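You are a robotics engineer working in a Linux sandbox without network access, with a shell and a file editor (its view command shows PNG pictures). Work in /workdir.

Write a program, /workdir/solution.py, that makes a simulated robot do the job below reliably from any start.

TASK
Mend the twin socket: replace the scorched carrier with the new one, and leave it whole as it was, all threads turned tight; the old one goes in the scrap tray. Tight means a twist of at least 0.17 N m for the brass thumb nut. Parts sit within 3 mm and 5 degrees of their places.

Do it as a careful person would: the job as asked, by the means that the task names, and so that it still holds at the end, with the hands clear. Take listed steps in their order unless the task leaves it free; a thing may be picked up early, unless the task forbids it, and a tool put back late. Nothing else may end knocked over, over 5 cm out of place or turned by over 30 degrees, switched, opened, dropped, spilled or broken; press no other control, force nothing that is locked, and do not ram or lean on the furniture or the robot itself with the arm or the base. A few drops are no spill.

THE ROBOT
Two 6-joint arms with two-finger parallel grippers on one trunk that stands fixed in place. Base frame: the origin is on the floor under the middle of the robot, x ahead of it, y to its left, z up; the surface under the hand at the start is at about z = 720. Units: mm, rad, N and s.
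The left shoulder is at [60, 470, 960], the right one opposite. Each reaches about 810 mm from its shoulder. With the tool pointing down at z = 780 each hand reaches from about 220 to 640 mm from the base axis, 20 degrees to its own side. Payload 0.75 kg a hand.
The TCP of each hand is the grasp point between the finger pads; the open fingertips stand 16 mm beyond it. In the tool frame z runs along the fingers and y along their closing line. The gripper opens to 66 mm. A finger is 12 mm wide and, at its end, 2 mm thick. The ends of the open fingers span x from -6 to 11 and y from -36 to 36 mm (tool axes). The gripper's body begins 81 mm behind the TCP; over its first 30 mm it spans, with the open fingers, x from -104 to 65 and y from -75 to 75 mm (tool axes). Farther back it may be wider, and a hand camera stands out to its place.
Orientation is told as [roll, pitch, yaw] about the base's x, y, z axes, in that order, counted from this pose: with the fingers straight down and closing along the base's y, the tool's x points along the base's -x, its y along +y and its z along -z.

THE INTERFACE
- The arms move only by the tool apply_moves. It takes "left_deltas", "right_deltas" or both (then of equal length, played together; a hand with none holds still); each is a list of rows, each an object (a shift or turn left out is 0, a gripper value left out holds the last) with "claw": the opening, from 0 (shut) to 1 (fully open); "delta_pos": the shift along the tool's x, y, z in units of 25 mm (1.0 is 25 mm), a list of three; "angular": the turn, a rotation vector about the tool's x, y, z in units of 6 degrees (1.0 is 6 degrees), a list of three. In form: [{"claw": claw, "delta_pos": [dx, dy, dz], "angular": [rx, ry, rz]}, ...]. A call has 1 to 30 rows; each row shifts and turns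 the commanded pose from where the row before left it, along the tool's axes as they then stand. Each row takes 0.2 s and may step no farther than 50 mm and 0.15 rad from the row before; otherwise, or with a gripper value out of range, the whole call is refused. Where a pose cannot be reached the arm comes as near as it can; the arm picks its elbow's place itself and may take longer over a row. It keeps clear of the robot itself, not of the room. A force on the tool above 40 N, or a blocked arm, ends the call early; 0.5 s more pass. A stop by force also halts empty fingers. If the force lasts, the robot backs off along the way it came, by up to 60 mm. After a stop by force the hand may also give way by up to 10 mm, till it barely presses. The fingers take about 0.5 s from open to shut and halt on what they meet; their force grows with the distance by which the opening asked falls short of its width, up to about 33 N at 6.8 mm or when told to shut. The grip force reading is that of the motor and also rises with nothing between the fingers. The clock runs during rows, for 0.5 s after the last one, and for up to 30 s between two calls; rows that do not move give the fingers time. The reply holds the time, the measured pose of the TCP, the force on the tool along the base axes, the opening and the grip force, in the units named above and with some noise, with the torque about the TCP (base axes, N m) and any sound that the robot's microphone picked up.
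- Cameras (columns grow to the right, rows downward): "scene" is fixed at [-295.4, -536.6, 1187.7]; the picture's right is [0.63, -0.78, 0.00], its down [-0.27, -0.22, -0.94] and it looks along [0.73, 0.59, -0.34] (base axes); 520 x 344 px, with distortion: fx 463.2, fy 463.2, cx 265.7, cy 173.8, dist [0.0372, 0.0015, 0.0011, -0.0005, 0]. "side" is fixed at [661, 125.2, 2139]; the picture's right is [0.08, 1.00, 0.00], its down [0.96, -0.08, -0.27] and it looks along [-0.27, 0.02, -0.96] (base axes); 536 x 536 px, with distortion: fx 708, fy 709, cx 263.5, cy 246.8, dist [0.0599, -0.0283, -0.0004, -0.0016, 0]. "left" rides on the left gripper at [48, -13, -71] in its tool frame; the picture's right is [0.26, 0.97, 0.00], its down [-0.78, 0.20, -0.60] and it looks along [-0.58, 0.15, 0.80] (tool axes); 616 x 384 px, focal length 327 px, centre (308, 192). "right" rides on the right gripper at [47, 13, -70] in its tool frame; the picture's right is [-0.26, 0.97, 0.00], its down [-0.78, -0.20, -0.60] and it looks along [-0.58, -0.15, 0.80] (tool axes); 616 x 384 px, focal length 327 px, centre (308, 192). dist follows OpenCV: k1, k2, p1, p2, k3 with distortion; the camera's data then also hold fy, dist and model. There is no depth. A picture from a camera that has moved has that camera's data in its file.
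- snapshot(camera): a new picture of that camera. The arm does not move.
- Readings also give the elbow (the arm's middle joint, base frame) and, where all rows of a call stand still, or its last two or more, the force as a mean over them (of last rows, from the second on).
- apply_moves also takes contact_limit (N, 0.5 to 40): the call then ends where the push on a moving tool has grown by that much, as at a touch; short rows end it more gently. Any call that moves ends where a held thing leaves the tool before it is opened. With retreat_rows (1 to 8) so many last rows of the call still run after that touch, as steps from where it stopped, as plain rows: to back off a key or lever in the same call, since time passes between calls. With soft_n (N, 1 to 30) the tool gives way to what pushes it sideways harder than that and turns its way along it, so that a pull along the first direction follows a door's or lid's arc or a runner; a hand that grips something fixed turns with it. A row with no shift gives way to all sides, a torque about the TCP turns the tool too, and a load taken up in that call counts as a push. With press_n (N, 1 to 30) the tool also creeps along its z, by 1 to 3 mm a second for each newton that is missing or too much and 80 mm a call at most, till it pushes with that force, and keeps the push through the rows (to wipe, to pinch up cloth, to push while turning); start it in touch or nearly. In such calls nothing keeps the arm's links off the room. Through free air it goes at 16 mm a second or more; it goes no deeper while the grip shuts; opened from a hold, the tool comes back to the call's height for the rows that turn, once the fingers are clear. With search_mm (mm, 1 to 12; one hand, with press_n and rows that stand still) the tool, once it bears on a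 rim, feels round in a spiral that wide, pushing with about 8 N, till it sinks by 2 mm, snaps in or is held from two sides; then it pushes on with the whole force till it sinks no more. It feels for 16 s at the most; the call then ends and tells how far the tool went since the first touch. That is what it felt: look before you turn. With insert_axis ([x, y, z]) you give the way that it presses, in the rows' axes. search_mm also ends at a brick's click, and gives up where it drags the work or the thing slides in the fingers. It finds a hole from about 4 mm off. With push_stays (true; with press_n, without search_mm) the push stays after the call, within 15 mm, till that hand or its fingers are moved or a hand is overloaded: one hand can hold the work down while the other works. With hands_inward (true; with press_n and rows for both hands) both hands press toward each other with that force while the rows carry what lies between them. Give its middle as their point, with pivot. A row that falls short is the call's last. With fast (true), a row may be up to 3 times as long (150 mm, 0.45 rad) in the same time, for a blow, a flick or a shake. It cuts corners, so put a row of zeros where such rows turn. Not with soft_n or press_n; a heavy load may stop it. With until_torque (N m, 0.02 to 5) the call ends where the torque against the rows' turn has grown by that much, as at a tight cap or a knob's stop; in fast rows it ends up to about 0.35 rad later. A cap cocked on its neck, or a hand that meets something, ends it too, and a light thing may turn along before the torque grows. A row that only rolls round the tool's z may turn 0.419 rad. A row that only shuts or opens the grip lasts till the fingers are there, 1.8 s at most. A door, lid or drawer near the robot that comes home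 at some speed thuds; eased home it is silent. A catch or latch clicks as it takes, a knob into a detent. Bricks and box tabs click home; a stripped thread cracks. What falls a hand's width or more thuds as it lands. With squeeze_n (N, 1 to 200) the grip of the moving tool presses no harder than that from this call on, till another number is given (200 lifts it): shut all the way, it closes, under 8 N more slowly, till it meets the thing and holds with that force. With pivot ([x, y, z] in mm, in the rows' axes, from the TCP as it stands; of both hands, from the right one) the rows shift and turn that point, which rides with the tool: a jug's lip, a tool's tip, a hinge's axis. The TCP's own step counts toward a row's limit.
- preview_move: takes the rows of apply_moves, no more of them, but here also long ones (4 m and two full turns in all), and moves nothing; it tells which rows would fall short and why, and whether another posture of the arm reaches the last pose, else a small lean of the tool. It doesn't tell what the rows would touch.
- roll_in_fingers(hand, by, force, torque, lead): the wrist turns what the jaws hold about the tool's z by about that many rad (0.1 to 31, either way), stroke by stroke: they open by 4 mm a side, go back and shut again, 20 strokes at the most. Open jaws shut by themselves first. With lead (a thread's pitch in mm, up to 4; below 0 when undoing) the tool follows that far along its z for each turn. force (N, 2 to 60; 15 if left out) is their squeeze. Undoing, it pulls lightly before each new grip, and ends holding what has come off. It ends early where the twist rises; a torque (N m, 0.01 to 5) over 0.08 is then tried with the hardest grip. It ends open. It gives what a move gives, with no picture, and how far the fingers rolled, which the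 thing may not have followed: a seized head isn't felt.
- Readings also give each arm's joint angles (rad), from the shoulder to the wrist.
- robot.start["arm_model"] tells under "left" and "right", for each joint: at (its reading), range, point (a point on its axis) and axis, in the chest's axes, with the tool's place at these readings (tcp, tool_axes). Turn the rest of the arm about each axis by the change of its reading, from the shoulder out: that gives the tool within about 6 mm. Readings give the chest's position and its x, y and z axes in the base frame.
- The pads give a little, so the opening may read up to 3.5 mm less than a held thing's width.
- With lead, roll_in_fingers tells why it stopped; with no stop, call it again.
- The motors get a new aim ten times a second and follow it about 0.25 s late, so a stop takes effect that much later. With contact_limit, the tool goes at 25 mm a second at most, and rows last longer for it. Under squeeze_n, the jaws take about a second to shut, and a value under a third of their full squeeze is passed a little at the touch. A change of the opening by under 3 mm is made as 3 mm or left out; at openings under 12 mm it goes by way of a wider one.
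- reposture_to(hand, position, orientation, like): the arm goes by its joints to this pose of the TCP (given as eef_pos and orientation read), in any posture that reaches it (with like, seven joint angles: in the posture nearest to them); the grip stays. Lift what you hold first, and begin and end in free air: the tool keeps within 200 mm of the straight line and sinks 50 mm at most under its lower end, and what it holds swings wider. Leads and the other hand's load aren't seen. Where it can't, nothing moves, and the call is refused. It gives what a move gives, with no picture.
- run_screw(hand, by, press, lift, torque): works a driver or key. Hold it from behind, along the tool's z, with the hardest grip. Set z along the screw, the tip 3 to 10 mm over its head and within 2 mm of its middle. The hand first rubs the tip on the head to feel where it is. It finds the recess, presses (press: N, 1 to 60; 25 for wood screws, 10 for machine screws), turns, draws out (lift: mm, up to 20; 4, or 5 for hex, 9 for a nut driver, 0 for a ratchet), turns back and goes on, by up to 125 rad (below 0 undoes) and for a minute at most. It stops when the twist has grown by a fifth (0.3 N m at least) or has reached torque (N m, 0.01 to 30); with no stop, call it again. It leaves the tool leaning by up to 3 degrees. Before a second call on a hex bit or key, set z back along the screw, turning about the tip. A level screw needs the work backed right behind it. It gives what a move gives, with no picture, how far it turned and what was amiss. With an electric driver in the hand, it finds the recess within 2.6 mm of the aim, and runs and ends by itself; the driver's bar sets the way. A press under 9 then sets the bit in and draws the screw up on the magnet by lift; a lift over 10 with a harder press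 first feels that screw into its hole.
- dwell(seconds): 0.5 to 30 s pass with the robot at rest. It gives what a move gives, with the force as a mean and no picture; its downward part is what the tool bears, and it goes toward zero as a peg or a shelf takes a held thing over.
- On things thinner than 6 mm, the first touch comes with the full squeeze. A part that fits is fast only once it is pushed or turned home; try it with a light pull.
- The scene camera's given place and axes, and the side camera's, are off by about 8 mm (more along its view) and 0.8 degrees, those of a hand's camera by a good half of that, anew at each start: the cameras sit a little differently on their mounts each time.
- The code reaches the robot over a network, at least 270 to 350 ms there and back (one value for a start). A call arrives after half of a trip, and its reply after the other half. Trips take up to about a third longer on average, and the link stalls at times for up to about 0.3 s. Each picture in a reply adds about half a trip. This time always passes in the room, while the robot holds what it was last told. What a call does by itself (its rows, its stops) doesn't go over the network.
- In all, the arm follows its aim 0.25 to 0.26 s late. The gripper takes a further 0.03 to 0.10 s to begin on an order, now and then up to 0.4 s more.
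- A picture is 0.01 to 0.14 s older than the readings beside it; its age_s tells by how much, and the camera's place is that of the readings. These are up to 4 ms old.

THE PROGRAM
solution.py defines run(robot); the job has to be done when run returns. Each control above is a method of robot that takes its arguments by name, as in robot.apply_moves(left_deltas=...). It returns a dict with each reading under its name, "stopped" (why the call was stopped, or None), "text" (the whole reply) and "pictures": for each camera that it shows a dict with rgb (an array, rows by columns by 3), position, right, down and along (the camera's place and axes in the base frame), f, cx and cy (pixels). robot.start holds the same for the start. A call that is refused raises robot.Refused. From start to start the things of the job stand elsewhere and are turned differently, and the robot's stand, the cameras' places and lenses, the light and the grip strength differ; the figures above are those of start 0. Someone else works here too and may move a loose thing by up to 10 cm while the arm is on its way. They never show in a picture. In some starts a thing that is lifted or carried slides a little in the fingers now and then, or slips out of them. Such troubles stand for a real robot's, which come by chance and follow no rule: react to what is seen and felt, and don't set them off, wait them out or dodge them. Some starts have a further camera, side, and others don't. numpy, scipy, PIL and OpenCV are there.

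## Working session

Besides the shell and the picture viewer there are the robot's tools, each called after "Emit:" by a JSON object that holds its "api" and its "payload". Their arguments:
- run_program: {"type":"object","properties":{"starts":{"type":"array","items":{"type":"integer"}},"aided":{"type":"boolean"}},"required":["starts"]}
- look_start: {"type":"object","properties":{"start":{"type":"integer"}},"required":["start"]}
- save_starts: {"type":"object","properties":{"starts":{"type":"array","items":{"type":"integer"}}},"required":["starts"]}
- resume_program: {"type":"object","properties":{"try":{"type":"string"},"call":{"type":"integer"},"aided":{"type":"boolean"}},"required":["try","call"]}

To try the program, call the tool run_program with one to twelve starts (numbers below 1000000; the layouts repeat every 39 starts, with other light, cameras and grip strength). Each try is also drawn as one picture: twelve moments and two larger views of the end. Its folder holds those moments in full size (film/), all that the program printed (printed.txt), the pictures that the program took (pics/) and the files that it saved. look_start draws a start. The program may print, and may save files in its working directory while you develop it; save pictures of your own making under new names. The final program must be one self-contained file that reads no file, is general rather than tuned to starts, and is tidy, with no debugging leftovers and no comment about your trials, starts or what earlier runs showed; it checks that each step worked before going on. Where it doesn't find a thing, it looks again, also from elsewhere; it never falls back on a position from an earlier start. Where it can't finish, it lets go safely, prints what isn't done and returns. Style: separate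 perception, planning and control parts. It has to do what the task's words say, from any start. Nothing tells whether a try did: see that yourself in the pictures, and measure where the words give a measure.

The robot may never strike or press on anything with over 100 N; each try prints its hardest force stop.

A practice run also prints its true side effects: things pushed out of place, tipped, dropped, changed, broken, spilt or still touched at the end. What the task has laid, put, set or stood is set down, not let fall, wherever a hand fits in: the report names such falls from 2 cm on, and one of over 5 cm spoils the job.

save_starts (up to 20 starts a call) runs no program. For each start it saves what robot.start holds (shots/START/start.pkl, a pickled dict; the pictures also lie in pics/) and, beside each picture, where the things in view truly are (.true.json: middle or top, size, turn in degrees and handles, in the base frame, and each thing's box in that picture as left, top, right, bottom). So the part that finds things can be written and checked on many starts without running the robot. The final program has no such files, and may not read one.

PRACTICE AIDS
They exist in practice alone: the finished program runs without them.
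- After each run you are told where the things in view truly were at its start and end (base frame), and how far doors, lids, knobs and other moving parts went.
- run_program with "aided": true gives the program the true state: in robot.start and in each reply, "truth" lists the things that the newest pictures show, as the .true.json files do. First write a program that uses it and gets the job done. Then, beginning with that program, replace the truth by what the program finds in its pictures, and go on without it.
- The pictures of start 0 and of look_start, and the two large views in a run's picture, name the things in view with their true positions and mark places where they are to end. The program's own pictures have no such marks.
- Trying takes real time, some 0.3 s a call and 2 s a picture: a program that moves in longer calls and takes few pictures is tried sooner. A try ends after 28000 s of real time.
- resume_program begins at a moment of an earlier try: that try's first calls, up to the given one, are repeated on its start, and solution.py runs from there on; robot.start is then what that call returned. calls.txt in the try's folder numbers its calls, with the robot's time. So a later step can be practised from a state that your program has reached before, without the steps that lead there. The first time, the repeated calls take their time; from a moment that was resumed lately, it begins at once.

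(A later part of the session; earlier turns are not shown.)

```bash
cd /workdir; cat src/p2*.py
```

```text
# ======================================================================================
# Perception: the parts, and where they are
# ======================================================================================

CORNERS = list(itertools.product((-1, 1), (-1, 1)))
STUD_X, STUD_HEIGHT = 60., 54.
SLOT_Y, SLOT_FLOOR = 9.5, 8.
GUIDE_HEIGHT = 6.
TRAY_FLOOR = 4.

# Kinds of surface in the table map; STRANGE is whatever does not look like bare table, and SHADE is plain brightness.
REDDISH, WHITISH, BRASSY, GREENISH, STRANGE, SHADE = range(6)


class Part:
    """A thing of the job, with its origin at the middle of its underside and x along its length.

    local is its pose in its parent, which is another part, an arm, or None for the table.
    marks tell how it shows in the table map: kind of surface, outer size, inner size and weight.
    It is gripped across its width, with the fingertips at tip_height above its underside, and
    it comes clear of its seat when lifted by depth. On its way in it may catch at the heights
    in rims, and it is home when it reads less than slack too high. If it hides its seat when
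    held, the seat is looked at from so far aside.
    The hand may have one of the turns and leans; the jaws can turn a loose part by one of the skews.
    """
    marks = ()
    tilt = .15
    blur = spread(.1, .15, .08, .08)
    shows_well = True
    tip_height, opening, squeeze, depth = 4., 66., 20., GUIDE_HEIGHT
    rims, slack, aside = [GUIDE_HEIGHT], 1.8, 0.
    turns, leans, skews = np.radians([0, 180]), np.radians([-10, 0, 8, 16, 23, 30]), [0.]
    easy_lean = .35
    attitudes, attitude = [None], None

    def __init__(self, name, parent=None, position=(0, 0, 0)):
        self.name, self.parent = name, parent
        self.seat = pose(position)
        self.local = None if parent is None else self.seat
        self.failed_grasps = []

    @property
    def T(self):
        return self.local if self.parent is None else self.parent.T @ self.local

    @property
    def root(self):
        return self.parent.root if isinstance(self.parent, Part) else self

    @property
    def height(self):
        return self.size[2]

    @property
    def held_well(self):
        """Whether the fingers that hold it still reach at least half as far down it as they should."""
        return apply(inverse(self.local), UP * FINGERTIP)[2] < (self.tip_height + self.size[2]) / 2

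    def corners(self, T):
        """The corners of its underside when it is at T."""
        return apply(T, np.c_[CORNERS, np.zeros(4)] * self.size / 2)

    def lie(self, attitude):
        """Only a small part has more than one attitude."""


class SmallPart(Part):
    """A brass part, which may lie tipped over after a fall.

    Its attitude is then the number of quarter turns about the line along which it must be gripped
    to be turned back, and its axes, size and grasps are those of the body as it lies.
    """
    attitudes, frame, crosswise = [None, 1, 2], np.eye(4), 0.

    def lie(self, attitude):
        kind, before = type(self), self.frame
        for name in ('frame', 'size', 'shapes', 'marks', 'tip_height', 'opening', 'turns', 'leans', 'easy_lean'):
            setattr(self, name, getattr(kind, name))
        if attitude is not None:
            R = turn(Y * attitude * np.pi / 2) @ turn(UP * self.crosswise)
            self.size = np.abs(R) @ kind.size
            self.frame = pose((UP * self.size[2] - R @ UP * kind.size[2]) / 2, R)
            self.shapes, self.marks = moved(kind.shapes, self.frame), outlined(BRASSY, *np.maximum(self.size[:2], 12))
            self.tip_height, self.opening = max(self.size[2] / 2 - 4, 1.5), min(self.size[1] + 14, Part.opening)
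            self.turns, self.leans, self.easy_lean = Part.turns if attitude == 1 else kind.turns, np.radians([0, 20, 40, -48]), .6
        self.attitude, self.local = attitude, self.local @ before @ inverse(self.frame)


def outlined(kind, length, width):
    return [(kind, (length, width), (0, 0), 1.), (kind, (length + 36, width + 36), (length + 14, width + 14), -.8)]


class Block(Part):
    size = (200., 100., 20.)
    height = size[2] + STUD_HEIGHT + 4
    marks = [(REDDISH, (200, 100), (165, 70), 1.), (WHITISH, (150, 56), (0, 0), .5), (REDDISH, (236, 136), (214, 114), -1.)]
    shapes = ([Box(size=size, rounding=4.5, channel=RED, step=5.)]
              + [Ring((side * 88.3, 0, 20), radius=2.8, channel=DARK, sunk=True) for side in (-1, 1)]
              + [Box((x * 29.6, y * 23.1, 20), size=(19.5, 2.6, GUIDE_HEIGHT), rounding=.8, channel=WHITE) for x, y in CORNERS]
              + [Box((side * 38, 0, 20), size=(2.6, 31, GUIDE_HEIGHT), rounding=.8, channel=WHITE) for side in (-1, 1)]
              + [Cylinder((side * STUD_X, 0, 20), radius=3., height=STUD_HEIGHT) for side in (-1, 1)])


class Cover(Part):
    size = (152., 58., 40.)
    marks = outlined(WHITISH, 152, 58)
    tip_height, squeeze, depth = 20., 25., STUD_HEIGHT
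    rims, slack, aside = [STUD_HEIGHT, 24., 10.], 4.5, 85.
    shapes = ([Box(size=(152.2, 58.3, 40), rounding=6., channel=WHITE, step=4.)]
              + [Ring((x * 23, y * SLOT_Y, 30.8), radius=2.6, channel=DARK, sunk=True, step=1.5) for x, y in CORNERS])


class Nut(SmallPart):
    size = (24., 24., 12.)
    marks = outlined(BRASSY, 20, 20)
    tip_height, opening, squeeze, depth = 3.8, 36., 33., 8.
    rims, slack = [depth], 4.4
    turns, leans, easy_lean = np.radians(np.arange(0, 360, 45)), np.radians([0, 16, 30]), .12
    shapes = [Cylinder((0, 0, 2.3), radius=12.15, height=8.8, channel=METAL, step=2.),
              Ring((0, 0, 11.1), radius=3.1, channel=METAL, sunk=True, step=1.5),
              Cylinder((0, 0, -1.7), radius=6.75, height=4., channel=METAL, step=2., faint=True),
              Ring(pose((0, 0, -1.7), FINGERS_DOWN), radius=3.1, channel=METAL, sunk=True, step=1.5)]


class Bar(SmallPart):
    size, crosswise = (58., 8., 20.), np.pi / 2
    marks = outlined(BRASSY, 58, 12)
    tip_height, opening, depth = 11.5, 14.5, 9.
    rims = [depth]
    shapes = ([Box(size=size, rounding=1.5, channel=METAL, step=2.)]
              + [Ring((side * 22.8, 0, 20), radius=2.3, channel=DARK, sunk=True, step=1.) for side in (-1, 1)]
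              + [Ring((0, 0, 20.3), radius=2.6, channel=METAL, sunk=True, step=1.5)])


class NewCarrier(Part):
    size = (72., 42., 17.)
    marks = outlined(WHITISH, 72, 42)
    tilt, aside, skews = 7., 45., np.radians([0, -35, -20, 20, 35])
    shapes = ([Box(size=size, rounding=1.3, channel=WHITE, step=2.5)]
              + [Line(a=(-30, s * SLOT_Y + y * 4.8, 17), b=(30, s * SLOT_Y + y * 4.8, 17), out=-y * Y,
                      channel=LIGHT, sunk=True, step=2.5) for s, y in CORNERS]
              + [Line(a=(x * 30, s * SLOT_Y - 4, 17), b=(x * 30, s * SLOT_Y + 4, 17), out=-x * X,
                      channel=LIGHT, sunk=True, step=1.5) for s, x in CORNERS])


class OldCarrier(Part):
    size, skews = NewCarrier.size, NewCarrier.skews
    marks = outlined(STRANGE, 72, 42)
    shows_well = False
    shapes = [Box(size=size, rounding=.4, channel=YELLOW, step=2.5)]


class Tray(Part):
    size = (140., 110., 28.)
    marks = outlined(REDDISH, 134, 104) + [(WHITISH, (134, 104), (0, 0), -1.)]
    blur = spread(3, 4, 3, 2)
    seats = [level(UP * TRAY_FLOOR, yaw) for yaw in np.radians(range(0, 360, 30))]
    shapes = [Box(size=size, rounding=2., channel=RED, step=6., solid=False)]


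class Eye:
    """A hand camera: how it sits on the tool, and how far the tool's true pose is from its reading."""

    def __init__(self, picture, tool_read, width):
        view = View(picture)
        self.stated_mount = inverse(view.stated) @ tool_read
        self.mount = self.fit_mount(view, width)
        self.local = np.eye(4)
        self.last_read = tool_read

    def fit_mount(self, view, width):
        """The tool's pose in the camera, from the outline of the fingers."""
        lines = []
        for side in (-1, 1):
            for a, b, out, step in (((8.18, 3.26, 14), (13.93, 14.97, -14), (1, 1, 0), 1.),
                                    ((6, -.13, 17.08), (-2, .02, 16.42), (0, -.3, 1), .6),
                                    ((-3.1, .21, 14), (-12.96, 2.87, -14), (-1, -1, 0), 1.)):
                a, b, out = np.array([a + Y * width / 2, b + Y * width / 2, out]) * [1, side, 1]
                lines.append(Line(a=a, b=b, out=out, channel=DARK, step=step))
        fit = locate(view, moved(lines, self.stated_mount), np.eye(4), spread(4.5, 4.5, .25, .25), swell=.3)
        return fit.T @ self.stated_mount if fit.good else self.stated_mount

    def true(self, read):
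        return pose(read[:3, 3] + self.local[:3, 3], self.local[:3, :3] @ read[:3, :3])

    def as_read(self, T):
        """The readings for one true pose or for an array of them."""
        read = np.array(T)
        read[..., :3, 3] -= self.local[:3, 3]
        read[..., :3, :3] = self.local[:3, :3].T @ read[..., :3, :3]
        return read

    def view(self, picture, width):
        view = View(picture)
        for side, piece in itertools.product((-1, 1), FINGER_PIECES):
            view.mask(apply(self.mount, (np.array(piece) + Y * width / 2) * [1, side, 1]))
        view.eye, view.tool_read = self, view.stated @ self.stated_mount
        return view


class TableMap:
    """What some views show at a height, which may differ from cell to cell, as a grid over x and y."""
    CELL = 3.
    POINTS = np.stack(np.meshgrid(np.arange(120, 700, CELL), np.arange(-480, 680, CELL), indexing='ij'), -1)

    def __init__(self, views, height):
        points = np.dstack([self.POINTS, np.broadcast_to(height, self.POINTS.shape[:2])])
        total, weights = 0, 1e-12
        for view in views:
            local = apply(inverse(view.camera), points)
            uv = view.project(local).astype(np.float32)
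            steepness = (view.camera[2, 3] - height) / norm(local)
            weight = view.sees(uv) * (local[..., 2] > 0) * (steepness > .5) * steepness ** 16
            colours = cv2.remap(cv2.GaussianBlur(view.rgb, (0, 0), 1.), uv[..., 0], uv[..., 1], cv2.INTER_LINEAR)
            total = total + self.surfaces(colours, colours[weight > 0]) * weight[..., None]
            weights = weights + weight
        self.kinds = (total / weights[..., None]).astype(np.float32)
        self.seen = weights > 1e-9

    @staticmethod
    def surfaces(colours, seen):
        grey = seen[(np.ptp(seen, axis=1) < .25 * seen.max(1)) & (seen.max(1) > 35)]
        r, g, b = np.moveaxis((colours + 6) / (np.median(grey, axis=0) + 6 if len(grey) else 110), -1, 0)
        warm, yellow, least = (r - g) / (r + g), (g - b) / (g + b), np.minimum(np.minimum(r, g), b)
        reddish = np.clip((warm - .08) / .08, 0, 1) * np.clip((.4 - yellow) / .1, 0, 1)
        whitish = np.clip((least - 1.2) / .3, 0, 1)
        brassy = np.clip((yellow - .2) / .12, 0, 1) * np.clip((.2 - warm) / .05, 0, 1)
        greenish = np.clip((-warm - .04) / .04, 0, 1)
        strange = np.maximum(np.clip((np.hypot(warm, yellow) - .05) / .05, 0, 1), np.clip((least - 1.4) / .3, 0, 1))
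        return np.dstack([reddish, whitish, brassy, greenish, strange, colours.mean(-1)])

    @classmethod
    def cells(cls, points):
        """The indices of the cells under the points."""
        index = np.clip(np.round((points[..., :2] - cls.POINTS[0, 0]) / cls.CELL), 0, np.array(cls.POINTS.shape[:2]) - 1)
        return tuple(np.moveaxis(index.astype(np.int32), -1, 0))

    @classmethod
    def distances(cls, region):
        """How far each cell is from a region."""
        return np.minimum(cv2.distanceTransform(np.uint8(region == 0), cv2.DIST_L2, 3), 1e3) * cls.CELL

    @classmethod
    def covered(cls, part, T, margin):
        """The cells under a part at the pose T."""
        local = (cls.POINTS - T[:2, 3]) @ T[:2, :2]
        return (np.abs(local) < np.array(part.size[:2]) / 2 + margin).all(-1)

    @classmethod
    def stamp(cls, size, yaw, radius):
        """A rectangle turned by yaw, as a square patch of cells."""
        steps = np.arange(-int(radius / cls.CELL) - 1, int(radius / cls.CELL) + 2) * cls.CELL
        local = np.stack(np.meshgrid(steps, steps, indexing='ij'), -1) @ turn(UP * yaw)[:2, :2]
        return np.clip((np.array(size) / 2 - np.abs(local)).min(-1) / cls.CELL + .5, 0, 1) * (size[0] > 0)

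    def near_edge(self, inside, span):
        """The x at which the table ends toward the robot, going by its shade, from an x that lies on it and over a span of y."""
        x, y = self.POINTS[:, 0, 0], self.POINTS[0, :, 1]
        plain = self.seen & (self.kinds[..., STRANGE] < .5) & (y > min(span)) & (y < max(span))
        shades = np.array([np.median(row[keep]) if keep.sum() > 20 else 0 for row, keep in zip(self.kinds[..., SHADE], plain)])
        table = np.median(shades[np.abs(x - inside - 30) < 30])
        return max(x[(x < inside) & (np.abs(shades - table) >= .2 * table)], default=x[0])

    def candidates(self, part, others, where):
        """The cells and yaws at which the map looks most like the part, and how much; others are known things."""
        kinds = self.kinds.copy()
        for other in others:
            covered = self.covered(other, other.T, 6)
            kinds[covered, STRANGE] *= 1 - kinds[covered][:, [REDDISH, WHITISH]].max(1)
            kinds[covered, other.marks[0][0]] = 0
        yaws, scores = np.radians(np.arange(0, 180, 6)), []
        for yaw in yaws:
            score = 0
            for kind, outer, inner, weight in part.marks:
                ring = self.stamp(outer, yaw, norm(outer) / 2) - self.stamp(inner, yaw, norm(outer) / 2)
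                score = score + cv2.filter2D(kinds[..., kind], -1, ring * weight / ring.sum(), borderType=cv2.BORDER_CONSTANT)
            scores.append(score)
        best, found = np.max(scores, axis=0) * where, []
        while len(found) < 4 and best.max() > .15:
            cell = np.unravel_index(best.argmax(), best.shape)
            found.append((cell, yaws[np.argmax(scores, axis=0)[cell]], best[cell]))
            best[norm(self.POINTS - self.POINTS[cell]) < max(20, part.size[1] / 2)] = 0
        return found


class Scene:
    """The parts and the two eyes. One Kalman filter holds the eyes' errors and the poses on the table."""

    def __init__(self, eyes):
        top = Block.size[2]
        self.block, self.tray, self.new = Block('socket'), Tray('scrap tray'), NewCarrier('new carrier')
        self.old = OldCarrier('scorched carrier', self.block, UP * top)
        self.cover = Cover('cover', self.block, UP * top)
        self.bars = [Bar('contact bar', self.old, (0, side * SLOT_Y, SLOT_FLOOR)) for side in (-1, 1)]
        self.nuts = [Nut('thumb nut', self.block, (side * STUD_X, 0, top + Cover.size[2])) for side in (-1, 1)]
        self.parts = [self.block, self.tray, self.new, self.old, self.cover] + self.bars + self.nuts
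        self.bodies = list(eyes) + self.parts
        self.doubt = np.zeros((6 * len(self.bodies),) * 2)
        for eye in eyes:
            self.loosen(eye, spread(3, 4, 2.5, 3.5))

    def slot(self, body):
        index = 6 * self.bodies.index(body)
        return slice(index, index + 6)

    def loosen(self, body, doubt):
        self.doubt[self.slot(body), self.slot(body)] += doubt

    def lay(self, part, T, doubt):
        """Notes that a part lies on the table at T."""
        part.parent, part.local = None, T
        self.doubt[self.slot(part)], self.doubt[:, self.slot(part)] = 0, 0
        self.loosen(part, doubt)

    def known(self):
        return [part for part in self.parts if part.root.local is not None]

    def standing(self):
        return [part for part in self.known() if part.parent is None]

    def family(self, part):
        """A part and all that rides on it."""
        return [part] + [member for child in self.parts if child.parent is part for member in self.family(child)]

    def model(self, part):
        shapes = list(part.shapes)
        for child in self.parts:
            if child.parent is part:
                own = moved(self.model(child), child.local)
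                for shape in own[:0 if child.shows_well else len(child.shapes)]:
                    shape.channel = None
                shapes += own
        return shapes

    def blockers(self, view, part):
        """The shapes of all other parts, in the camera's frame."""
        family, camera = self.family(part), inverse(view.camera)
        return [shape for other in self.known() if other not in family
                for shape in moved([shape for shape in other.shapes if shape.solid], camera @ other.T)]

    def account_for_travel(self, view):
        """An eye's error changes with the arm's posture."""
        way = gap(view.eye.last_read, view.tool_read)
        far, turned = min(norm(way[:3]), 300), min(norm(way[3:]), 2)
        view.eye.last_read = view.tool_read
        shift, tilt = .1 + .008 * far + 1.2 * turned, .04 + .0015 * far + .3 * turned
        self.loosen(view.eye, spread(shift, shift, tilt, tilt))

    def sensitivity(self, view, part):
        """How the part's pose in the camera, in the part's axes, follows from the filter's state."""
        H, R = np.zeros((6, len(self.doubt))), np.kron(np.eye(2), part.T[:3, :3].T)
        lever = np.eye(6)
        lever[:3, 3:] = np.cross(part.T[:3, 3] - view.eye.true(view.tool_read)[:3, 3], np.eye(3))
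        H[:, self.slot(part)], H[:, self.slot(view.eye)] = R, -R @ lever
        return H

    def absorb(self, view, part, fit):
        H = self.sensitivity(view, part)
        expected = H @ self.doubt @ H.T + part.blur
        gain = self.doubt @ H.T @ np.linalg.inv(np.eye(6) + fit.info @ expected)
        step = gain @ (fit.info @ offset(inverse(view.camera) @ part.T, fit.T) + fit.pull)
        self.doubt -= gain @ fit.info @ H @ self.doubt
        self.doubt = (self.doubt + self.doubt.T) / 2
        for body in self.bodies:
            if body.local is not None and getattr(body, 'parent', None) is None:
                body.local = stepped(body.local, step[self.slot(body)])

    def track(self, view, part):
        """Fits a part on the table, with all that rides on it, where it is expected; tells whether it is there."""
        self.account_for_travel(view)
        H = self.sensitivity(view, part)
        doubt = 2 * H @ self.doubt @ H.T + spread(.5, .5, .25, .25) + part.blur
        model, expected, blockers = self.model(part), inverse(view.camera) @ part.T, self.blockers(view, part)
        fit = locate(view, model, expected, doubt, blockers)
        if fit.share < .7:
            wider = locate(view, model, expected, doubt + spread(15, 0, 0, 8), blockers)
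            if wider.good and wider.share > max(.6, fit.share + .1):
                self.loosen(part, spread(30, 0, 0, 15))
                fit = wider
        if fit.good:
            self.absorb(view, part, fit)
        return fit.good

    def measure(self, view, part, doubt):
        """Fits a part that rides on another or in a hand; tells whether it is there."""
        fit = locate(view, self.model(part), inverse(view.camera) @ part.T, doubt, self.blockers(view, part))
        if fit.good:
            part.local = inverse(part.parent.T) @ view.camera @ fit.T
        return fit.good

    def spots(self, views, part, where, dropped):
        """The level poses at which the views of one eye show something like the part: weight, pose and the best view of it."""
        family, model, floor = self.family(part), self.model(part), np.full(where.shape, TABLE)
        others = [other for other in self.known() if other not in family and other.root.parent is None]
        for other in others if dropped else ():
            top = other.T[2, 3] + (TRAY_FLOOR if other is self.tray else other.size[2])
            floor = np.maximum(floor, top * TableMap.covered(other, other.T, 0))
        for cell, yaw, likeness in TableMap(views, floor + .8 * part.size[2]).candidates(part, others, where):
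            if part.local is not None and np.cos(yaw - yaw_of(part.T)) < 0:
                yaw += np.pi
            T = level(np.r_[TableMap.POINTS[cell], floor[cell]], yaw)
            yield .5 + likeness, T, max(views, key=lambda view: len(Outline(view, model, inverse(view.camera) @ T).points)
                                        / norm(gap(T, view.camera)[:3]))

    def choose(self, part, spots, dropped):
        """Lays a part in the attitude and at the one of the spots() where it fits best; tells whether it fits anywhere."""
        found, before = [], part.attitude
        for attitude in part.attitudes:
            part.lie(attitude)
            for weight, spot, view in spots():
                height, tilt = (4 + .2 * abs(spot[2, 3] - TABLE), 11) if dropped else (.2 + part.tilt / 2, part.tilt)
                doubt = spread(7, 6 + height / 2, max(3, tilt), 5 if max(part.size) > 30 else 20)
                fit = locate(view, self.model(part), inverse(view.camera) @ spot, doubt, self.blockers(view, part))
                T = view.camera @ fit.T
                if fit.good and fit.share > .55 and np.degrees(np.arccos(min(T[2, 2], 1))) < 12 + 1.5 * tilt:
                    T = level(np.r_[T[:2, 3], spot[2, 3] + part.tilt / 2], yaw_of(T))
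                    found.append((weight * (fit.score - .2 * fit.count), attitude, view, fit, T, spread(100, height, tilt, 30)))
        part.lie(before)
        if found:
            _, attitude, view, fit, T, doubt = max(found, key=lambda option: option[0])
            part.lie(attitude)
            self.lay(part, T, doubt)
            self.account_for_travel(view)
            self.absorb(view, part, fit)
        return bool(found)

    def search(self, views, part, where, dropped=False):
        """Looks for a part in those cells of the table; a dropped one may lie on others. Tells whether it was found."""
        by_eye = [[view for view in views if view.eye is eye] for eye in {view.eye: None for view in views}]
        return self.choose(part, lambda: [spot for own in by_eye for spot in self.spots(own, part, where, dropped)], dropped)

    def identify(self, view, part):
        """Makes out, in a close view, which way up a small part lies."""
        spots = [(1., level(part.T[:3, 3], yaw_of(part.T) + quarter * np.pi / 2), view) for quarter in range(4)]
        return self.choose(part, lambda: spots, dropped=True)
```

```bash
cd /workdir; cat src/p3*.py
```

```text
# ======================================================================================
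# Planning
# ======================================================================================

LONGEST_REACH, NUT_REACH = 594., 582.
OUT_OF_REACH = 1e3

# The robot keeps these balls on its hands (centre and radius) off the edge of its stand (x and z).
HAND_BALLS = np.array([(8, 39, -44, 32), (8, -39, -44, 32), (0, 42, -88, 43), (0, -42, -88, 43), (-86, 0, -113, 36), (48, 0, -84, 24)])
STAND_EDGE = np.array([170., 829.])

# Points on the gripper's body and on its camera.
HAND_BODY = np.array(list(itertools.product((-104, -62, -20, 22, 65), (-75, -38, 0, 38, 75), (-81,))) + [(48, 0, -52), (70, 0, -66)])


def rolled(T, angle):
    """The tool pose T after the last joint has turned on by the angle."""
    return T @ level((0, 0, 0), -angle)


def at_height(T, height):
    return shifted(T, UP * (height - T[2, 3]))


class Kinematics:
    """The six moving joints of an arm, in terms of the poses that the robot reads."""
    JOINTS = [0, 1, 3, 4, 5, 6]

    def __init__(self, start, side):
        model, chest = start['arm_model'][side], pose(start['chest position'], nearest_turn(np.array(start['chest axes']).T))
        self.zero = np.array(model['at'])[self.JOINTS]
        self.points = apply(chest, model['point'])[self.JOINTS]
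        self.axes = unit(np.array(model['axis']) @ chest[:3, :3].T)[self.JOINTS]
        self.tool = chest @ pose(model['tcp'], nearest_turn(np.array(model['tool_axes']).T))
        self.shoulder, elbow, wrist = self.points[[1, 2, 4]]
        self.length, self.hand_length = norm(elbow - self.shoulder) + norm(wrist - elbow), norm(self.tool[:3, 3] - wrist)

    def forward(self, joints):
        """The tool's pose, and how it follows each joint."""
        T, points, axes = np.eye(4), [], []
        for point, axis, angle in zip(self.points, self.axes, joints - self.zero):
            points.append(apply(T, point))
            axes.append(T[:3, :3] @ axis)
            R = turn(axis * angle)
            T = T @ pose(point - R @ point, R)
        T = T @ self.tool
        return T, np.c_[np.cross(axes, T[:3, 3] - points), axes].T

    def solve(self, T, joints):
        """The joint angles for the pose T that are next to the given ones."""
        weights = np.repeat([1., 200.], 3)
        for _ in range(50):
            reached, J = self.forward(joints)
            miss, J = gap(reached, T) * weights, J * weights[:, None]
            if np.abs(miss).max() < 1e-3:
                break
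            step = np.linalg.solve(J.T @ J + np.eye(6), J.T @ miss)
            joints = joints + step / max(1, np.abs(step).max() / .3)
        return joints

    def wrist(self, T):
        """The way from the shoulder to the wrist."""
        return T[..., :3, 3] - self.hand_length * T[..., :3, 2] - self.shoulder

    def reach(self, joints):
        """How far out the wrist is."""
        return norm(self.wrist(self.forward(joints)[0])[:2])

    def posture(self, T):
        """The wrist's distance from the shoulder, its bend and the hand's roll, for one pose or many."""
        wrist, fingers, closing = self.wrist(T), T[..., :3, 2], T[..., :3, 1]
        slope = np.arccos(np.minimum(norm(wrist) / self.length, 1)) - np.arcsin(unit(wrist)[..., 2])
        forearm = unit(wrist * [1, 1, 0]) * np.cos(slope)[..., None] - UP * np.sin(slope)[..., None]
        hinge = np.cross(forearm, fingers)
        bend = np.arctan2((hinge * unit(np.cross(UP, wrist))).sum(-1), (forearm * fingers).sum(-1))
        return norm(wrist), bend, np.arctan2((np.cross(closing, hinge) * fingers).sum(-1), (hinge * closing).sum(-1))

    def within_reach(self, T):
        wrist = self.wrist(T)
        return shifted(T, -unit(wrist) * max(0, norm(wrist) - LONGEST_REACH - 5))

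    def path(self, A, B, step):
        """Poses along the straight way from A to B that keep the hand's roll within its range."""
        first, last = self.posture(A)[2], self.posture(B)[2]
        way = gap(rolled(A, -first), rolled(B, -last))
        count = int(np.ceil(max(norm(way[:3]) / step, norm(way[3:]) / .09, abs(last - first) / .11, 1)))
        shares = np.arange(1, count + 1) / count
        if count > 1:
            shares = np.r_[.35 / count, shares[:-1], 1 - .3 / count, 1]
        return [self.within_reach(rolled(stepped(rolled(A, -first), way * share), first + (last - first) * share))
                for share in shares]


def grasps(part):
    """The tool's possible poses in the part's frame, and what their leans cost."""
    poses, costs = [], []
    for yaw, lean in itertools.product(part.turns, part.leans):
        R = turn(UP * yaw) @ FINGERS_DOWN @ turn(Y * lean)
        grasp = pose(-R[:, 2] * (FINGERTIP - 6), R)
        poses.append(shifted(grasp, UP * (part.tip_height - apply(grasp, FINGER_PIECES[0])[:, 2].min())))
        costs.append((lean / part.easy_lean) ** 2 * (1 if lean > 0 else 3))
    return np.array(poses), np.array(costs)


def tips_up(part, hold):
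    """Whether a fallen part comes nearer to upright when a hand that has this hold on it leans over the other way."""
    return hold[2, 2] > -.87 and (part.attitude == 2 or (part.attitude == 1 and hold[0, 2] < 0))


def hold_on_table(part):
    """The tool's pose in the frame of the part that it holds, with no more lean than the table leaves room for."""
    holds = [pose(rotation=turn(Y * angle)) @ inverse(part.local) for angle in np.radians(sorted(range(-40, 41, 2), key=abs))]
    return next((hold for hold in holds if apply(hold, HAND_BODY)[:, 2].min() > 8), holds[0])


def hand_points(opening):
    finger = np.vstack(FINGER_PIECES + [[(12, 13, -10), (-11, 13, -10)]]) + Y * opening / 2
    return np.vstack([HAND_BODY, finger, finger * [1, -1, 1]])


class Planner:
    """Chooses arms, grasps, places to put things down, and heights to travel at.

    An option is a cost, an arm and a grasp. clutter and unsure tell where the table is taken and where it may
    end; relief is the height that the body of a hand must keep above.
    """

    def __init__(self, scene, arms):
        self.scene, self.arms = scene, arms
        self.clutter, self.unsure, self.relief = np.zeros((3, *TableMap.POINTS.shape[:2]), np.float32)
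        self.distance = {arm: norm(TableMap.POINTS - arm.kinematics.shoulder[:2]) for arm in arms}
        self.range = np.minimum(*self.distance.values()) < 660

    def map_table(self, views):
        """Notes what is bare table: the seen, plain stretch between the things of the job. What stands beyond may be tall."""
        table, standing = TableMap(views, TABLE + 3), self.scene.standing()
        corners = np.vstack([part.corners(part.T)[:, :2] for part in standing])
        front, x = corners[:, 0].min(), TableMap.POINTS[..., 0]
        front = min(front - 15, table.near_edge(front, corners[:, 1]) + 20)
        hull = cv2.convexHull(np.stack(TableMap.cells(np.r_[corners, corners * [0, 1] + [front, 0]])[::-1], -1))
        beyond = TableMap.distances(cv2.fillConvexPoly(np.zeros(x.shape, np.uint8), hull, 1))
        strange = (cv2.blur(table.kinds[..., STRANGE], (3, 3)) > .5) & (x > front)
        strange |= (TableMap.distances(strange) < 15) & (table.kinds[..., SHADE] < .6 * np.median(table.kinds[beyond == 0, SHADE]))
        foreign = strange & (beyond > 15) & (TableMap.distances(table.kinds[..., GREENISH] > .5) > 9)
        foreign &= ~np.any([TableMap.covered(part, part.T, 45) for part in standing], axis=0)
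        tall = cv2.blur(np.float32(foreign), (9, 9)) > .3
        self.clutter = np.float32(strange | (x < max(front, STAND_EDGE[0] + 30)))
        self.unsure = np.float32(.3 * ~table.seen + np.minimum(beyond / 90, 2))
        self.relief = TABLE + 20 * (TableMap.distances(strange) < 20) + 300 * (TableMap.distances(tall) < 50)

    def avoid(self, part, T):
        self.clutter[TableMap.covered(part, T, 5)] = 1

    def strain(self, arm, tools, part, apart=()):
        """What it costs to have the tool at each of these poses, working on the part among the others."""
        read = arm.eye.as_read(tools)
        distance, bend, roll = arm.kinematics.posture(read)
        points, balls = (local @ np.swapaxes(T[..., :3, :3], -1, -2) + T[..., None, :3, 3]
                         for local, T in ((hand_points(part.opening), tools), (HAND_BALLS[:, :3], read)))
        room = np.minimum((norm(np.maximum(balls[..., ::2] - STAND_EDGE, 0)) - HAND_BALLS[:, 3]).min(-1),
                          (points[..., ::2] - STAND_EDGE).max(-1).min(-1) - 2)
        cost = sum(np.maximum(excess, 0) ** 2 for excess in ((distance - 520) / 30, (.7 - bend) / .2, (15 - room) / 4)) + .05 * roll ** 2
        barred = (distance > LONGEST_REACH - 5) | (bend < .15) | (bend > 2.1) | (np.abs(roll) > 2.8) | (room < 0)
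        if self.scene.block not in apart:
            body = points[..., :len(HAND_BODY), :]
            cost = cost + 30 * (body[..., 2] < self.relief[TableMap.cells(body)]).any(-1)
        for other in self.scene.standing():
            if other not in apart:
                local = np.abs(apply(inverse(other.T), points))
                cost = cost + 30 * (local < [other.size[0] / 2 + 8, other.size[1] / 2 + 8, other.height + 8]).all(-1).any(-1)
        return cost + OUT_OF_REACH * barred

    def options(self, part, onto=None, goals=()):
        """The options for holding a part, each with its cost for setting the part at the best of the goals."""
        poses, costs = grasps(part)
        options = []
        for arm in self.arms:
            strain = 0 if onto is None else self.strain(arm, np.array(goals)[:, None] @ poses, part, [part.root, onto.root]).min(0)
            options += [(cost, arm, grasp) for cost, grasp in zip(costs + strain, poses)]
        return sorted(options, key=lambda option: option[0])

    def grasp(self, part, options=None):
        """The best of the options when the cost of taking the part from where it is now is added."""
        priced = []
        for (cost, arm, grasp), skew in itertools.product(options or self.options(part), part.skews if part.parent is None else [0.]):
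            grasp = level((0, 0, 0), skew) @ grasp
            cost += 10 * abs(skew) + 5 * sum(np.allclose(grasp, failed) for failed in part.failed_grasps)
            priced.append((cost + self.strain(arm, part.T @ grasp, part, [part.root]), arm, grasp))
        return min(priced, key=lambda option: option[0])

    def seat(self, arm, part, onto, seats):
        """Of equal seats for a held part, the one that suits the arm best."""
        tools = onto.T @ np.array(seats) @ inverse(part.local)
        return seats[self.strain(arm, tools, part, [onto.root]).argmin()]

    def free_places(self, part, preference):
        """The places on the table that suit a part best, and their costs; preference is an added cost for each cell."""
        taken = self.clutter.copy()
        for other in self.scene.standing():
            taken[TableMap.covered(other, other.T, 12)] = 1
        places, costs = [], []
        for turned in np.radians(np.arange(-180, 180, 30)):
            yaw, cost = yaw_of(part.T) + turned, preference + .1 * turned ** 2
            for grid, margin, weight in ((taken, 7, 1500), (taken, 18, 60), (taken, 40, 15), (self.unsure, 12, 50)):
                size = np.array(part.size[:2]) + 2 * margin + [0, 8]
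                stamp = TableMap.stamp(size, yaw, norm(size) / 2)
                cost = cost + weight * cv2.filter2D(grid, -1, stamp / stamp.sum(), borderType=cv2.BORDER_REPLICATE)
            cost, points = cost[::4, ::4].ravel(), TableMap.POINTS[::4, ::4].reshape(-1, 2)
            for cell in np.argsort(cost)[:400]:
                places.append(level(np.r_[points[cell], TABLE], yaw))
                costs.append(cost[cell])
        return np.array(places), np.array(costs)

    def parking(self, arm, part, onward=(), worth=OUT_OF_REACH):
        """A free place for a held part. It may cost so much more if one of the onward options can take the part from there.

        Without any, the stretch that both arms reach is rather kept free for what has to change hands.
        """
        def stretch(arm):
            return np.maximum((self.distance[arm] - 580) / 25, 0) ** 2

        onward = [option for option in onward if option[0] < min(onward[0][0] + 15, OUT_OF_REACH)]
        preference = stretch(arm) + norm(TableMap.POINTS - part.T[:2, 3]) / 250 + ((TableMap.POINTS[..., 0] - 340) / 70) ** 2
        if onward:
            preference += np.min([stretch(taker) for taker in {option[1] for option in onward}], axis=0).clip(0, worth)
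        else:
            preference += np.clip((620 + part.size[0] / 2 - np.maximum(*self.distance.values())) / 10, 0, 3 + part.size[0] / 20)
        places, costs = self.free_places(part, preference)
        strain = self.strain(arm, places @ hold_on_table(part), part)
        if strain.min() >= OUT_OF_REACH:
            raise DeadEnd(f'there is no place to put the {part.name} down')
        places, costs = places[strain < OUT_OF_REACH], (costs + strain)[strain < OUT_OF_REACH]
        if onward:
            later = np.min([cost + self.strain(taker, places @ grasp, part) for cost, taker, grasp in onward], axis=0)
            costs += (later - onward[0][0]).clip(0, worth)
        return places[costs.argmin()]

    def travel_height(self, arm, goal):
        """The tool's lowest height that takes the hand and its load over all on the way."""
        way = np.array([arm.T] + [arm.eye.true(T) for T in arm.kinematics.path(arm.read, arm.eye.as_read(goal), 20.)])
        radius, below, load = 55., FINGERTIP + 12, arm.held
        if load is not None:
            radius = max(radius, norm(np.array(load.size[:2])) / 2 + 15)
            below = max(-(way[:, 2, :3] @ load.corners(load.local).T).min(), FINGERTIP)
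        body = 15 - (way[:, 2, :3] @ HAND_BODY.T).min()
        height = TABLE + 15 + max(below, body)
        for other in self.scene.standing():
            outside = np.abs(apply(inverse(other.T), way[:, :3, 3])[:, :2]) - np.array(other.size[:2]) / 2
            for within, depth in ((radius, below), (170, body)):
                if norm(np.maximum(outside, 0)).min() < within:
                    height = max(height, other.T[2, 3] + other.height + depth)
        return height + 10

    def nut_arm(self, nut, shift=np.zeros(3)):
        """The arm that is nearest to a nut's stud, and its wrist's distance when it works there."""
        tool = shifted(self.scene.block.T @ nut.seat @ pose(UP * 45, FINGERS_DOWN), shift)
        return min(((arm, norm(arm.kinematics.wrist(arm.eye.as_read(tool)))) for arm in self.arms), key=lambda pair: pair[1])

    def socket_cost(self, shift):
        """What it costs to work on the socket once it has been slid by so much."""
        scene = self.scene
        short = max(self.nut_arm(nut, shift)[1] for nut in scene.nuts) - (NUT_REACH - 10)
        worst = max(self.options(part, scene.block, [shifted(part.T, shift)])[0][0]
                    for part in [scene.cover, scene.old] + scene.bars if part.root is scene.block)
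        return 10 * max(short, 0) + 5 * worst

    def socket_shift(self):
        """The slide, if any is called for, that best brings all of the socket within reach."""
        block = self.scene.block
        if self.socket_cost(np.zeros(3)) < 100:
            return np.zeros(3)
        taken = self.clutter + self.unsure >= 1
        for other in self.scene.standing():
            taken |= TableMap.covered(other, other.T, 10)
        taken &= ~TableMap.covered(block, block.T, 22)

        def cost(shift):
            return norm(shift) + self.socket_cost(shift) + .3 * taken[TableMap.covered(block, shifted(block.T, shift), 5)].sum()
        return min((turn(UP * yaw) @ X * length for yaw in np.radians(range(0, 360, 20)) for length in range(10, 130, 8)), key=cost)

    def beside(self, arm, tool, across):
        """The better of the two poses that lie so far to either side of a tool pose."""
        return min((shifted(tool, side * across) for side in (-1, 1)),
                   key=lambda T: self.strain(arm, T, arm.held) + .01 * norm(arm.kinematics.wrist(T)))

    def close_viewpoint(self, part):
        """An arm, and a tool pose from which its camera sees a part on the table closely and from the side."""
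        choices = []
        for arm, yaw in itertools.product(self.arms, (*part.turns, np.pi / 2, -np.pi / 2)):
            goal = on_table(part.T) @ level((0, 0, 0), yaw) @ pose((-35, 0, part.T[2, 3] - TABLE + 65), FINGERS_DOWN)
            choices.append((self.strain(arm, goal, part) + 8 * (yaw not in part.turns), arm, goal))
        cost, arm, goal = min(choices, key=lambda choice: choice[0])
        return arm, goal if cost < 30 else self.viewpoint(arm, part.T[:3, 3], 860)

    @staticmethod
    def viewpoint(arm, point, height):
        """A tool pose at that height from which the camera looks at the point."""
        way = (point - arm.kinematics.shoulder) * [1, 1, 0]
        position = arm.kinematics.shoulder * [1, 1, 0] + unit(way) * np.clip(norm(way) - 45, 170, 500) + UP * height
        return level(position, np.arctan2(way[1], way[0])) @ pose(rotation=FINGERS_DOWN)
```

```bash
cd /workdir; cat src/p4*.py
```

```text
# ======================================================================================
# Control
# ======================================================================================

FULL_OPENING = 66.
HARDEST_GRIP = 200.
JOINT_JERK = np.array([.8, 1.2, 1., 2.5, 2.5, 2.5]) * 1e-3


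class Link:
    """The robot and its latest readings."""

    def __init__(self, robot):
        self.robot, self.readings = robot, robot.start

    def call(self, control, **arguments):
        try:
            reply = getattr(self.robot, control)(**arguments)
        except self.robot.Refused as refusal:
            raise Trouble(f'a call was refused: {refusal}')
        if 'time_s' in reply:
            self.readings = reply
        return reply


class JointLag:
    """How far each joint's command must lead it to move it back (first row) or forth (second row).

    Friction holds a joint still between the two. The shoulder's lag grows with the arm's reach.
    """
    BASE = np.array([[-1.8, -2, -13, -3, -3, -2.5], [1.8, 7, .5, 3, 3, 2.5]]) * 1e-3
    PER_MM = np.array([[0, -88, 0, 0, 0, 0], [0, -24, 0, 0, 0, 0]]) * 1e-6
    GAIN = np.array([.1, .4, .3, .05, .15, 0])

    def __init__(self):
        self.learned = np.zeros((2, 6))

    def band(self, reach):
        """The middle and the half width of the band."""
        back, forth = self.BASE + self.PER_MM * reach + self.learned
        return (back + forth) / 2, np.maximum((forth - back) / 2, .0015)

    def learn(self, reach, ways, moved, lag):
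        """Only a joint that has come some way shows its lag."""
        middle, half = self.band(reach)
        surplus = np.clip(lag - middle - ways * half, -.012, .012)
        self.learned += np.array([ways < 0, ways > 0]) * (moved * ways > .012) * self.GAIN * surplus


class Arm:
    """Moves one arm. Goals are true poses; the eye turns them into the poses that the robot reads."""

    def __init__(self, link, side):
        self.link, self.side = link, side
        self.kinematics, self.lag = Kinematics(link.readings, side), JointLag()
        self.eye = Eye(link.readings['pictures'][side], self.read, self.width)
        self.command, self.staleness = self.read, np.inf
        self.held, self.gripping = None, False

    def reading(self, name):
        return self.link.readings[f'{self.side}_{name}']

    @property
    def read(self):
        return pose(self.reading('eef_pos'), Rotation.from_euler('xyz', self.reading('orientation')).as_matrix() @ FINGERS_DOWN)

    @property
    def T(self):
        return self.eye.true(self.read)

    @property
    def width(self):
        return self.reading('gripper_width')

    @property
    def twist(self):
        """The torque against a clockwise turn of the hand."""
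        return self.reading('moment')[2]

    @property
    def joints(self):
        return self.kinematics.solve(self.read, np.array(self.reading('joint angles'))[Kinematics.JOINTS])

    @property
    def at_ease(self):
        """The command that holds the hand where it is, without pushing."""
        joints = self.joints
        return self.kinematics.forward(joints + self.lag.band(self.kinematics.reach(joints))[0])[0]

    def look(self):
        return self.eye.view(self.link.call('snapshot', camera=self.side)['pictures'][self.side], self.width)

    def grip(self, opening, squeeze=HARDEST_GRIP):
        self.link.call('apply_moves', **{f'{self.side}_deltas': [{'claw': opening / FULL_OPENING}]}, squeeze_n=squeeze)
        self.gripping = opening == 0

    def renew_command(self, stale=0):
        """Commands outright the pose that the hand is in, for the sum of the steps strays a little with each call."""
        if self.staleness >= stale:
            command, self.staleness = self.at_ease, 0
            orientation = Rotation.from_matrix(command[:3, :3] @ FINGERS_DOWN).as_euler('xyz')
            try:
                self.link.call('reposture_to', hand=self.side, position=command[:3, 3].tolist(),
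                               orientation=orientation.tolist(), like=self.reading('joint angles'))
                self.command = command
            except Trouble:
                self.send([command])

    def send(self, commands, **options):
        """Plays commanded poses; tells whether they were ended by a stop that the options ask for."""
        rows = []
        for command in commands:
            step = offset(self.command, command)
            most = .41 if norm(step[:5]) < 1e-6 else .145
            count = int(np.ceil(max(norm(step[:3]) / 45, norm(step[3:]) / most, 1e-9)))
            for left in range(count, 0, -1):
                part = np.round(offset(self.command, command) / left, 9)
                rows.append({'delta_pos': (part[:3] / 25).tolist(), 'angular': (part[3:] / np.radians(6)).tolist()})
                self.command = nudged(self.command, part)
                self.staleness += norm(part[:3]) / 50
        for first in range(0, len(rows), 30):
            self.staleness += 1
            stopped = self.link.call('apply_moves', **{f'{self.side}_deltas': rows[first:first + 30]}, **options)['stopped']
            if stopped:
                self.command = self.read
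                self.renew_command()
                if not options:
                    raise Trouble(stopped)
                return True
        return False

    def drive(self, commands):
        """Plays commanded joint angles."""
        self.send([self.kinematics.forward(joints)[0] for joints in commands])

    def follow(self, postures, free=True):
        """Goes through joint postures, leading each joint by its lag; free is whether the hand touches nothing."""
        before = self.joints
        ways, last, commands = np.zeros(6), before.copy(), []
        for joints in postures:
            moves = np.abs(joints - last) > .002
            ways[moves], last[moves] = np.sign(joints - last)[moves], joints[moves]
            middle, half = self.lag.band(self.kinematics.reach(joints))
            commands.append(joints + middle + half * ways)
        self.drive(commands + commands[-1:])
        if free:
            after = self.joints
            self.lag.learn(self.kinematics.reach(after), ways, after - before, commands[-1] - after)

    def line(self, goal, step=25., free=True):
        self.renew_command(stale=9)
        postures = [self.joints]
        for T in self.kinematics.path(self.read, self.eye.as_read(goal), step):
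            postures.append(self.kinematics.solve(T, postures[-1]))
        self.follow(postures[1:], free)

    def settle(self, goal, across=.7, upward=1.5, tilt=.02, yaw=.012, tries=5):
        """Works off what is left of the way to the goal, moving as few joints as will do."""
        weights, extra = 1 / np.array([across, across, upward, tilt, tilt, yaw]), np.zeros((2, 6))
        for _ in range(tries):
            self.renew_command(stale=4)
            miss, joints = gap(self.read, self.eye.as_read(goal)) * weights, self.joints
            if max(norm(miss[:2]), np.abs(miss[2:]).max()) < 1:
                return
            J, options = self.kinematics.forward(joints)[1] * weights[:, None], []
            for use in list(itertools.product((0, 1), repeat=6))[1:]:
                step = np.linalg.lstsq(J * use, miss, rcond=1e-9)[0] * use
                options.append((np.sum((J @ step - miss) ** 2) + np.sum((J * use * JOINT_JERK) ** 2), step))
            step = min(options, key=lambda option: option[0])[1]
            step *= min(1, .03 / np.abs(step).max())
            middle, half = self.lag.band(self.kinematics.reach(joints))
            sides = np.array([step < 0, step > 0])
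            self.drive([joints + step + middle + np.sign(step) * half + (extra * sides).sum(0)] * 3 + [joints + step + middle])
            extra += sides * .6 * np.clip(joints + step - self.joints, -.004, .004)

    def goto(self, goal, **tolerances):
        if norm(gap(self.T, goal) * [1, 1, 1, 100, 100, 100]) > 4:
            self.line(goal, 12.)
        self.settle(goal, **tolerances)

    def swung(self, T, by):
        """The joint angles after the shoulder alone has lifted the hand from the pose T."""
        joints = self.kinematics.solve(self.eye.as_read(T), self.joints)
        return joints + np.eye(6)[1] * by / self.kinematics.forward(joints)[1][2, 1]

    def poised(self, goal, height):
        """The pose from which a dip of that height ends at the goal."""
        return self.eye.true(self.kinematics.forward(self.swung(goal, height))[0])

    def dip(self, by):
        """Goes down by the shoulder alone, on an arc that no other joint's lag disturbs."""
        self.follow([self.swung(self.T, -way) for way in np.arange(1, 5) * by / 4], free=False)

    def stir(self, centre, inner, outer, push=4.):
        """Bears lightly on what holds the hand up and moves it round the centre in a widening spiral."""
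        joints = self.swung(at_height(centre, self.T[2, 3]), -push)
        middle, half = self.lag.band(self.kinematics.reach(joints))
        pushing, levers = joints + middle + half * [0, 1, .6, 0, 0, 0], norm(self.kinematics.forward(joints)[1][:2].T)
        commands = []
        for row, radius in enumerate(np.linspace(inner, outer, 20)):
            angle = row * 2 * np.pi / 6.5
            sideways, outward = (radius / levers[[0, 4]] + half[[0, 4]]) * [np.cos(angle), np.sin(angle)]
            commands.append(pushing + [sideways, 0, 0, 0, outward, sideways + .018 * np.sin(1.6 * angle)])
        self.drive(commands + [pushing])

    def rise(self, by, step=8., free=True):
        goal = shifted(self.T, UP * by)
        self.line(goal, step, free)
        if goal[2, 3] - self.T[2, 3] > 4:
            self.line(goal, step)

    def travel(self, goal, height):
        """Goes to the goal, crossing over at that height or more."""
        if height > self.T[2, 3] + 3:
            self.rise(height - self.T[2, 3], 20.)
        self.line(at_height(goal, max(goal[2, 3], height)), 30.)
        if height > goal[2, 3] + 3:
            self.line(goal, 15.)

    def lower(self, goal, beyond, step=4.):
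        """Goes down to a little beyond the goal unless something holds the hand up; returns its height over the goal."""
        aim = left = self.T[2, 3] - goal[2, 3]
        while aim > -beyond:
            aim = max(aim - step, -beyond)
            self.line(shifted(goal, UP * aim), 3., free=False)
            before, left = left, self.T[2, 3] - goal[2, 3]
            if left - aim > 2.5 and before - left < step / 2:
                break
        return left

    def roll(self, to, step=.4, **options):
        """Turns the last joint alone."""
        angle = to - self.kinematics.posture(self.command)[2]
        count = max(1, int(np.ceil(abs(angle) / step)))
        return self.send([rolled(self.command, angle * (index + 1) / count) for index in range(count)], **options)
```

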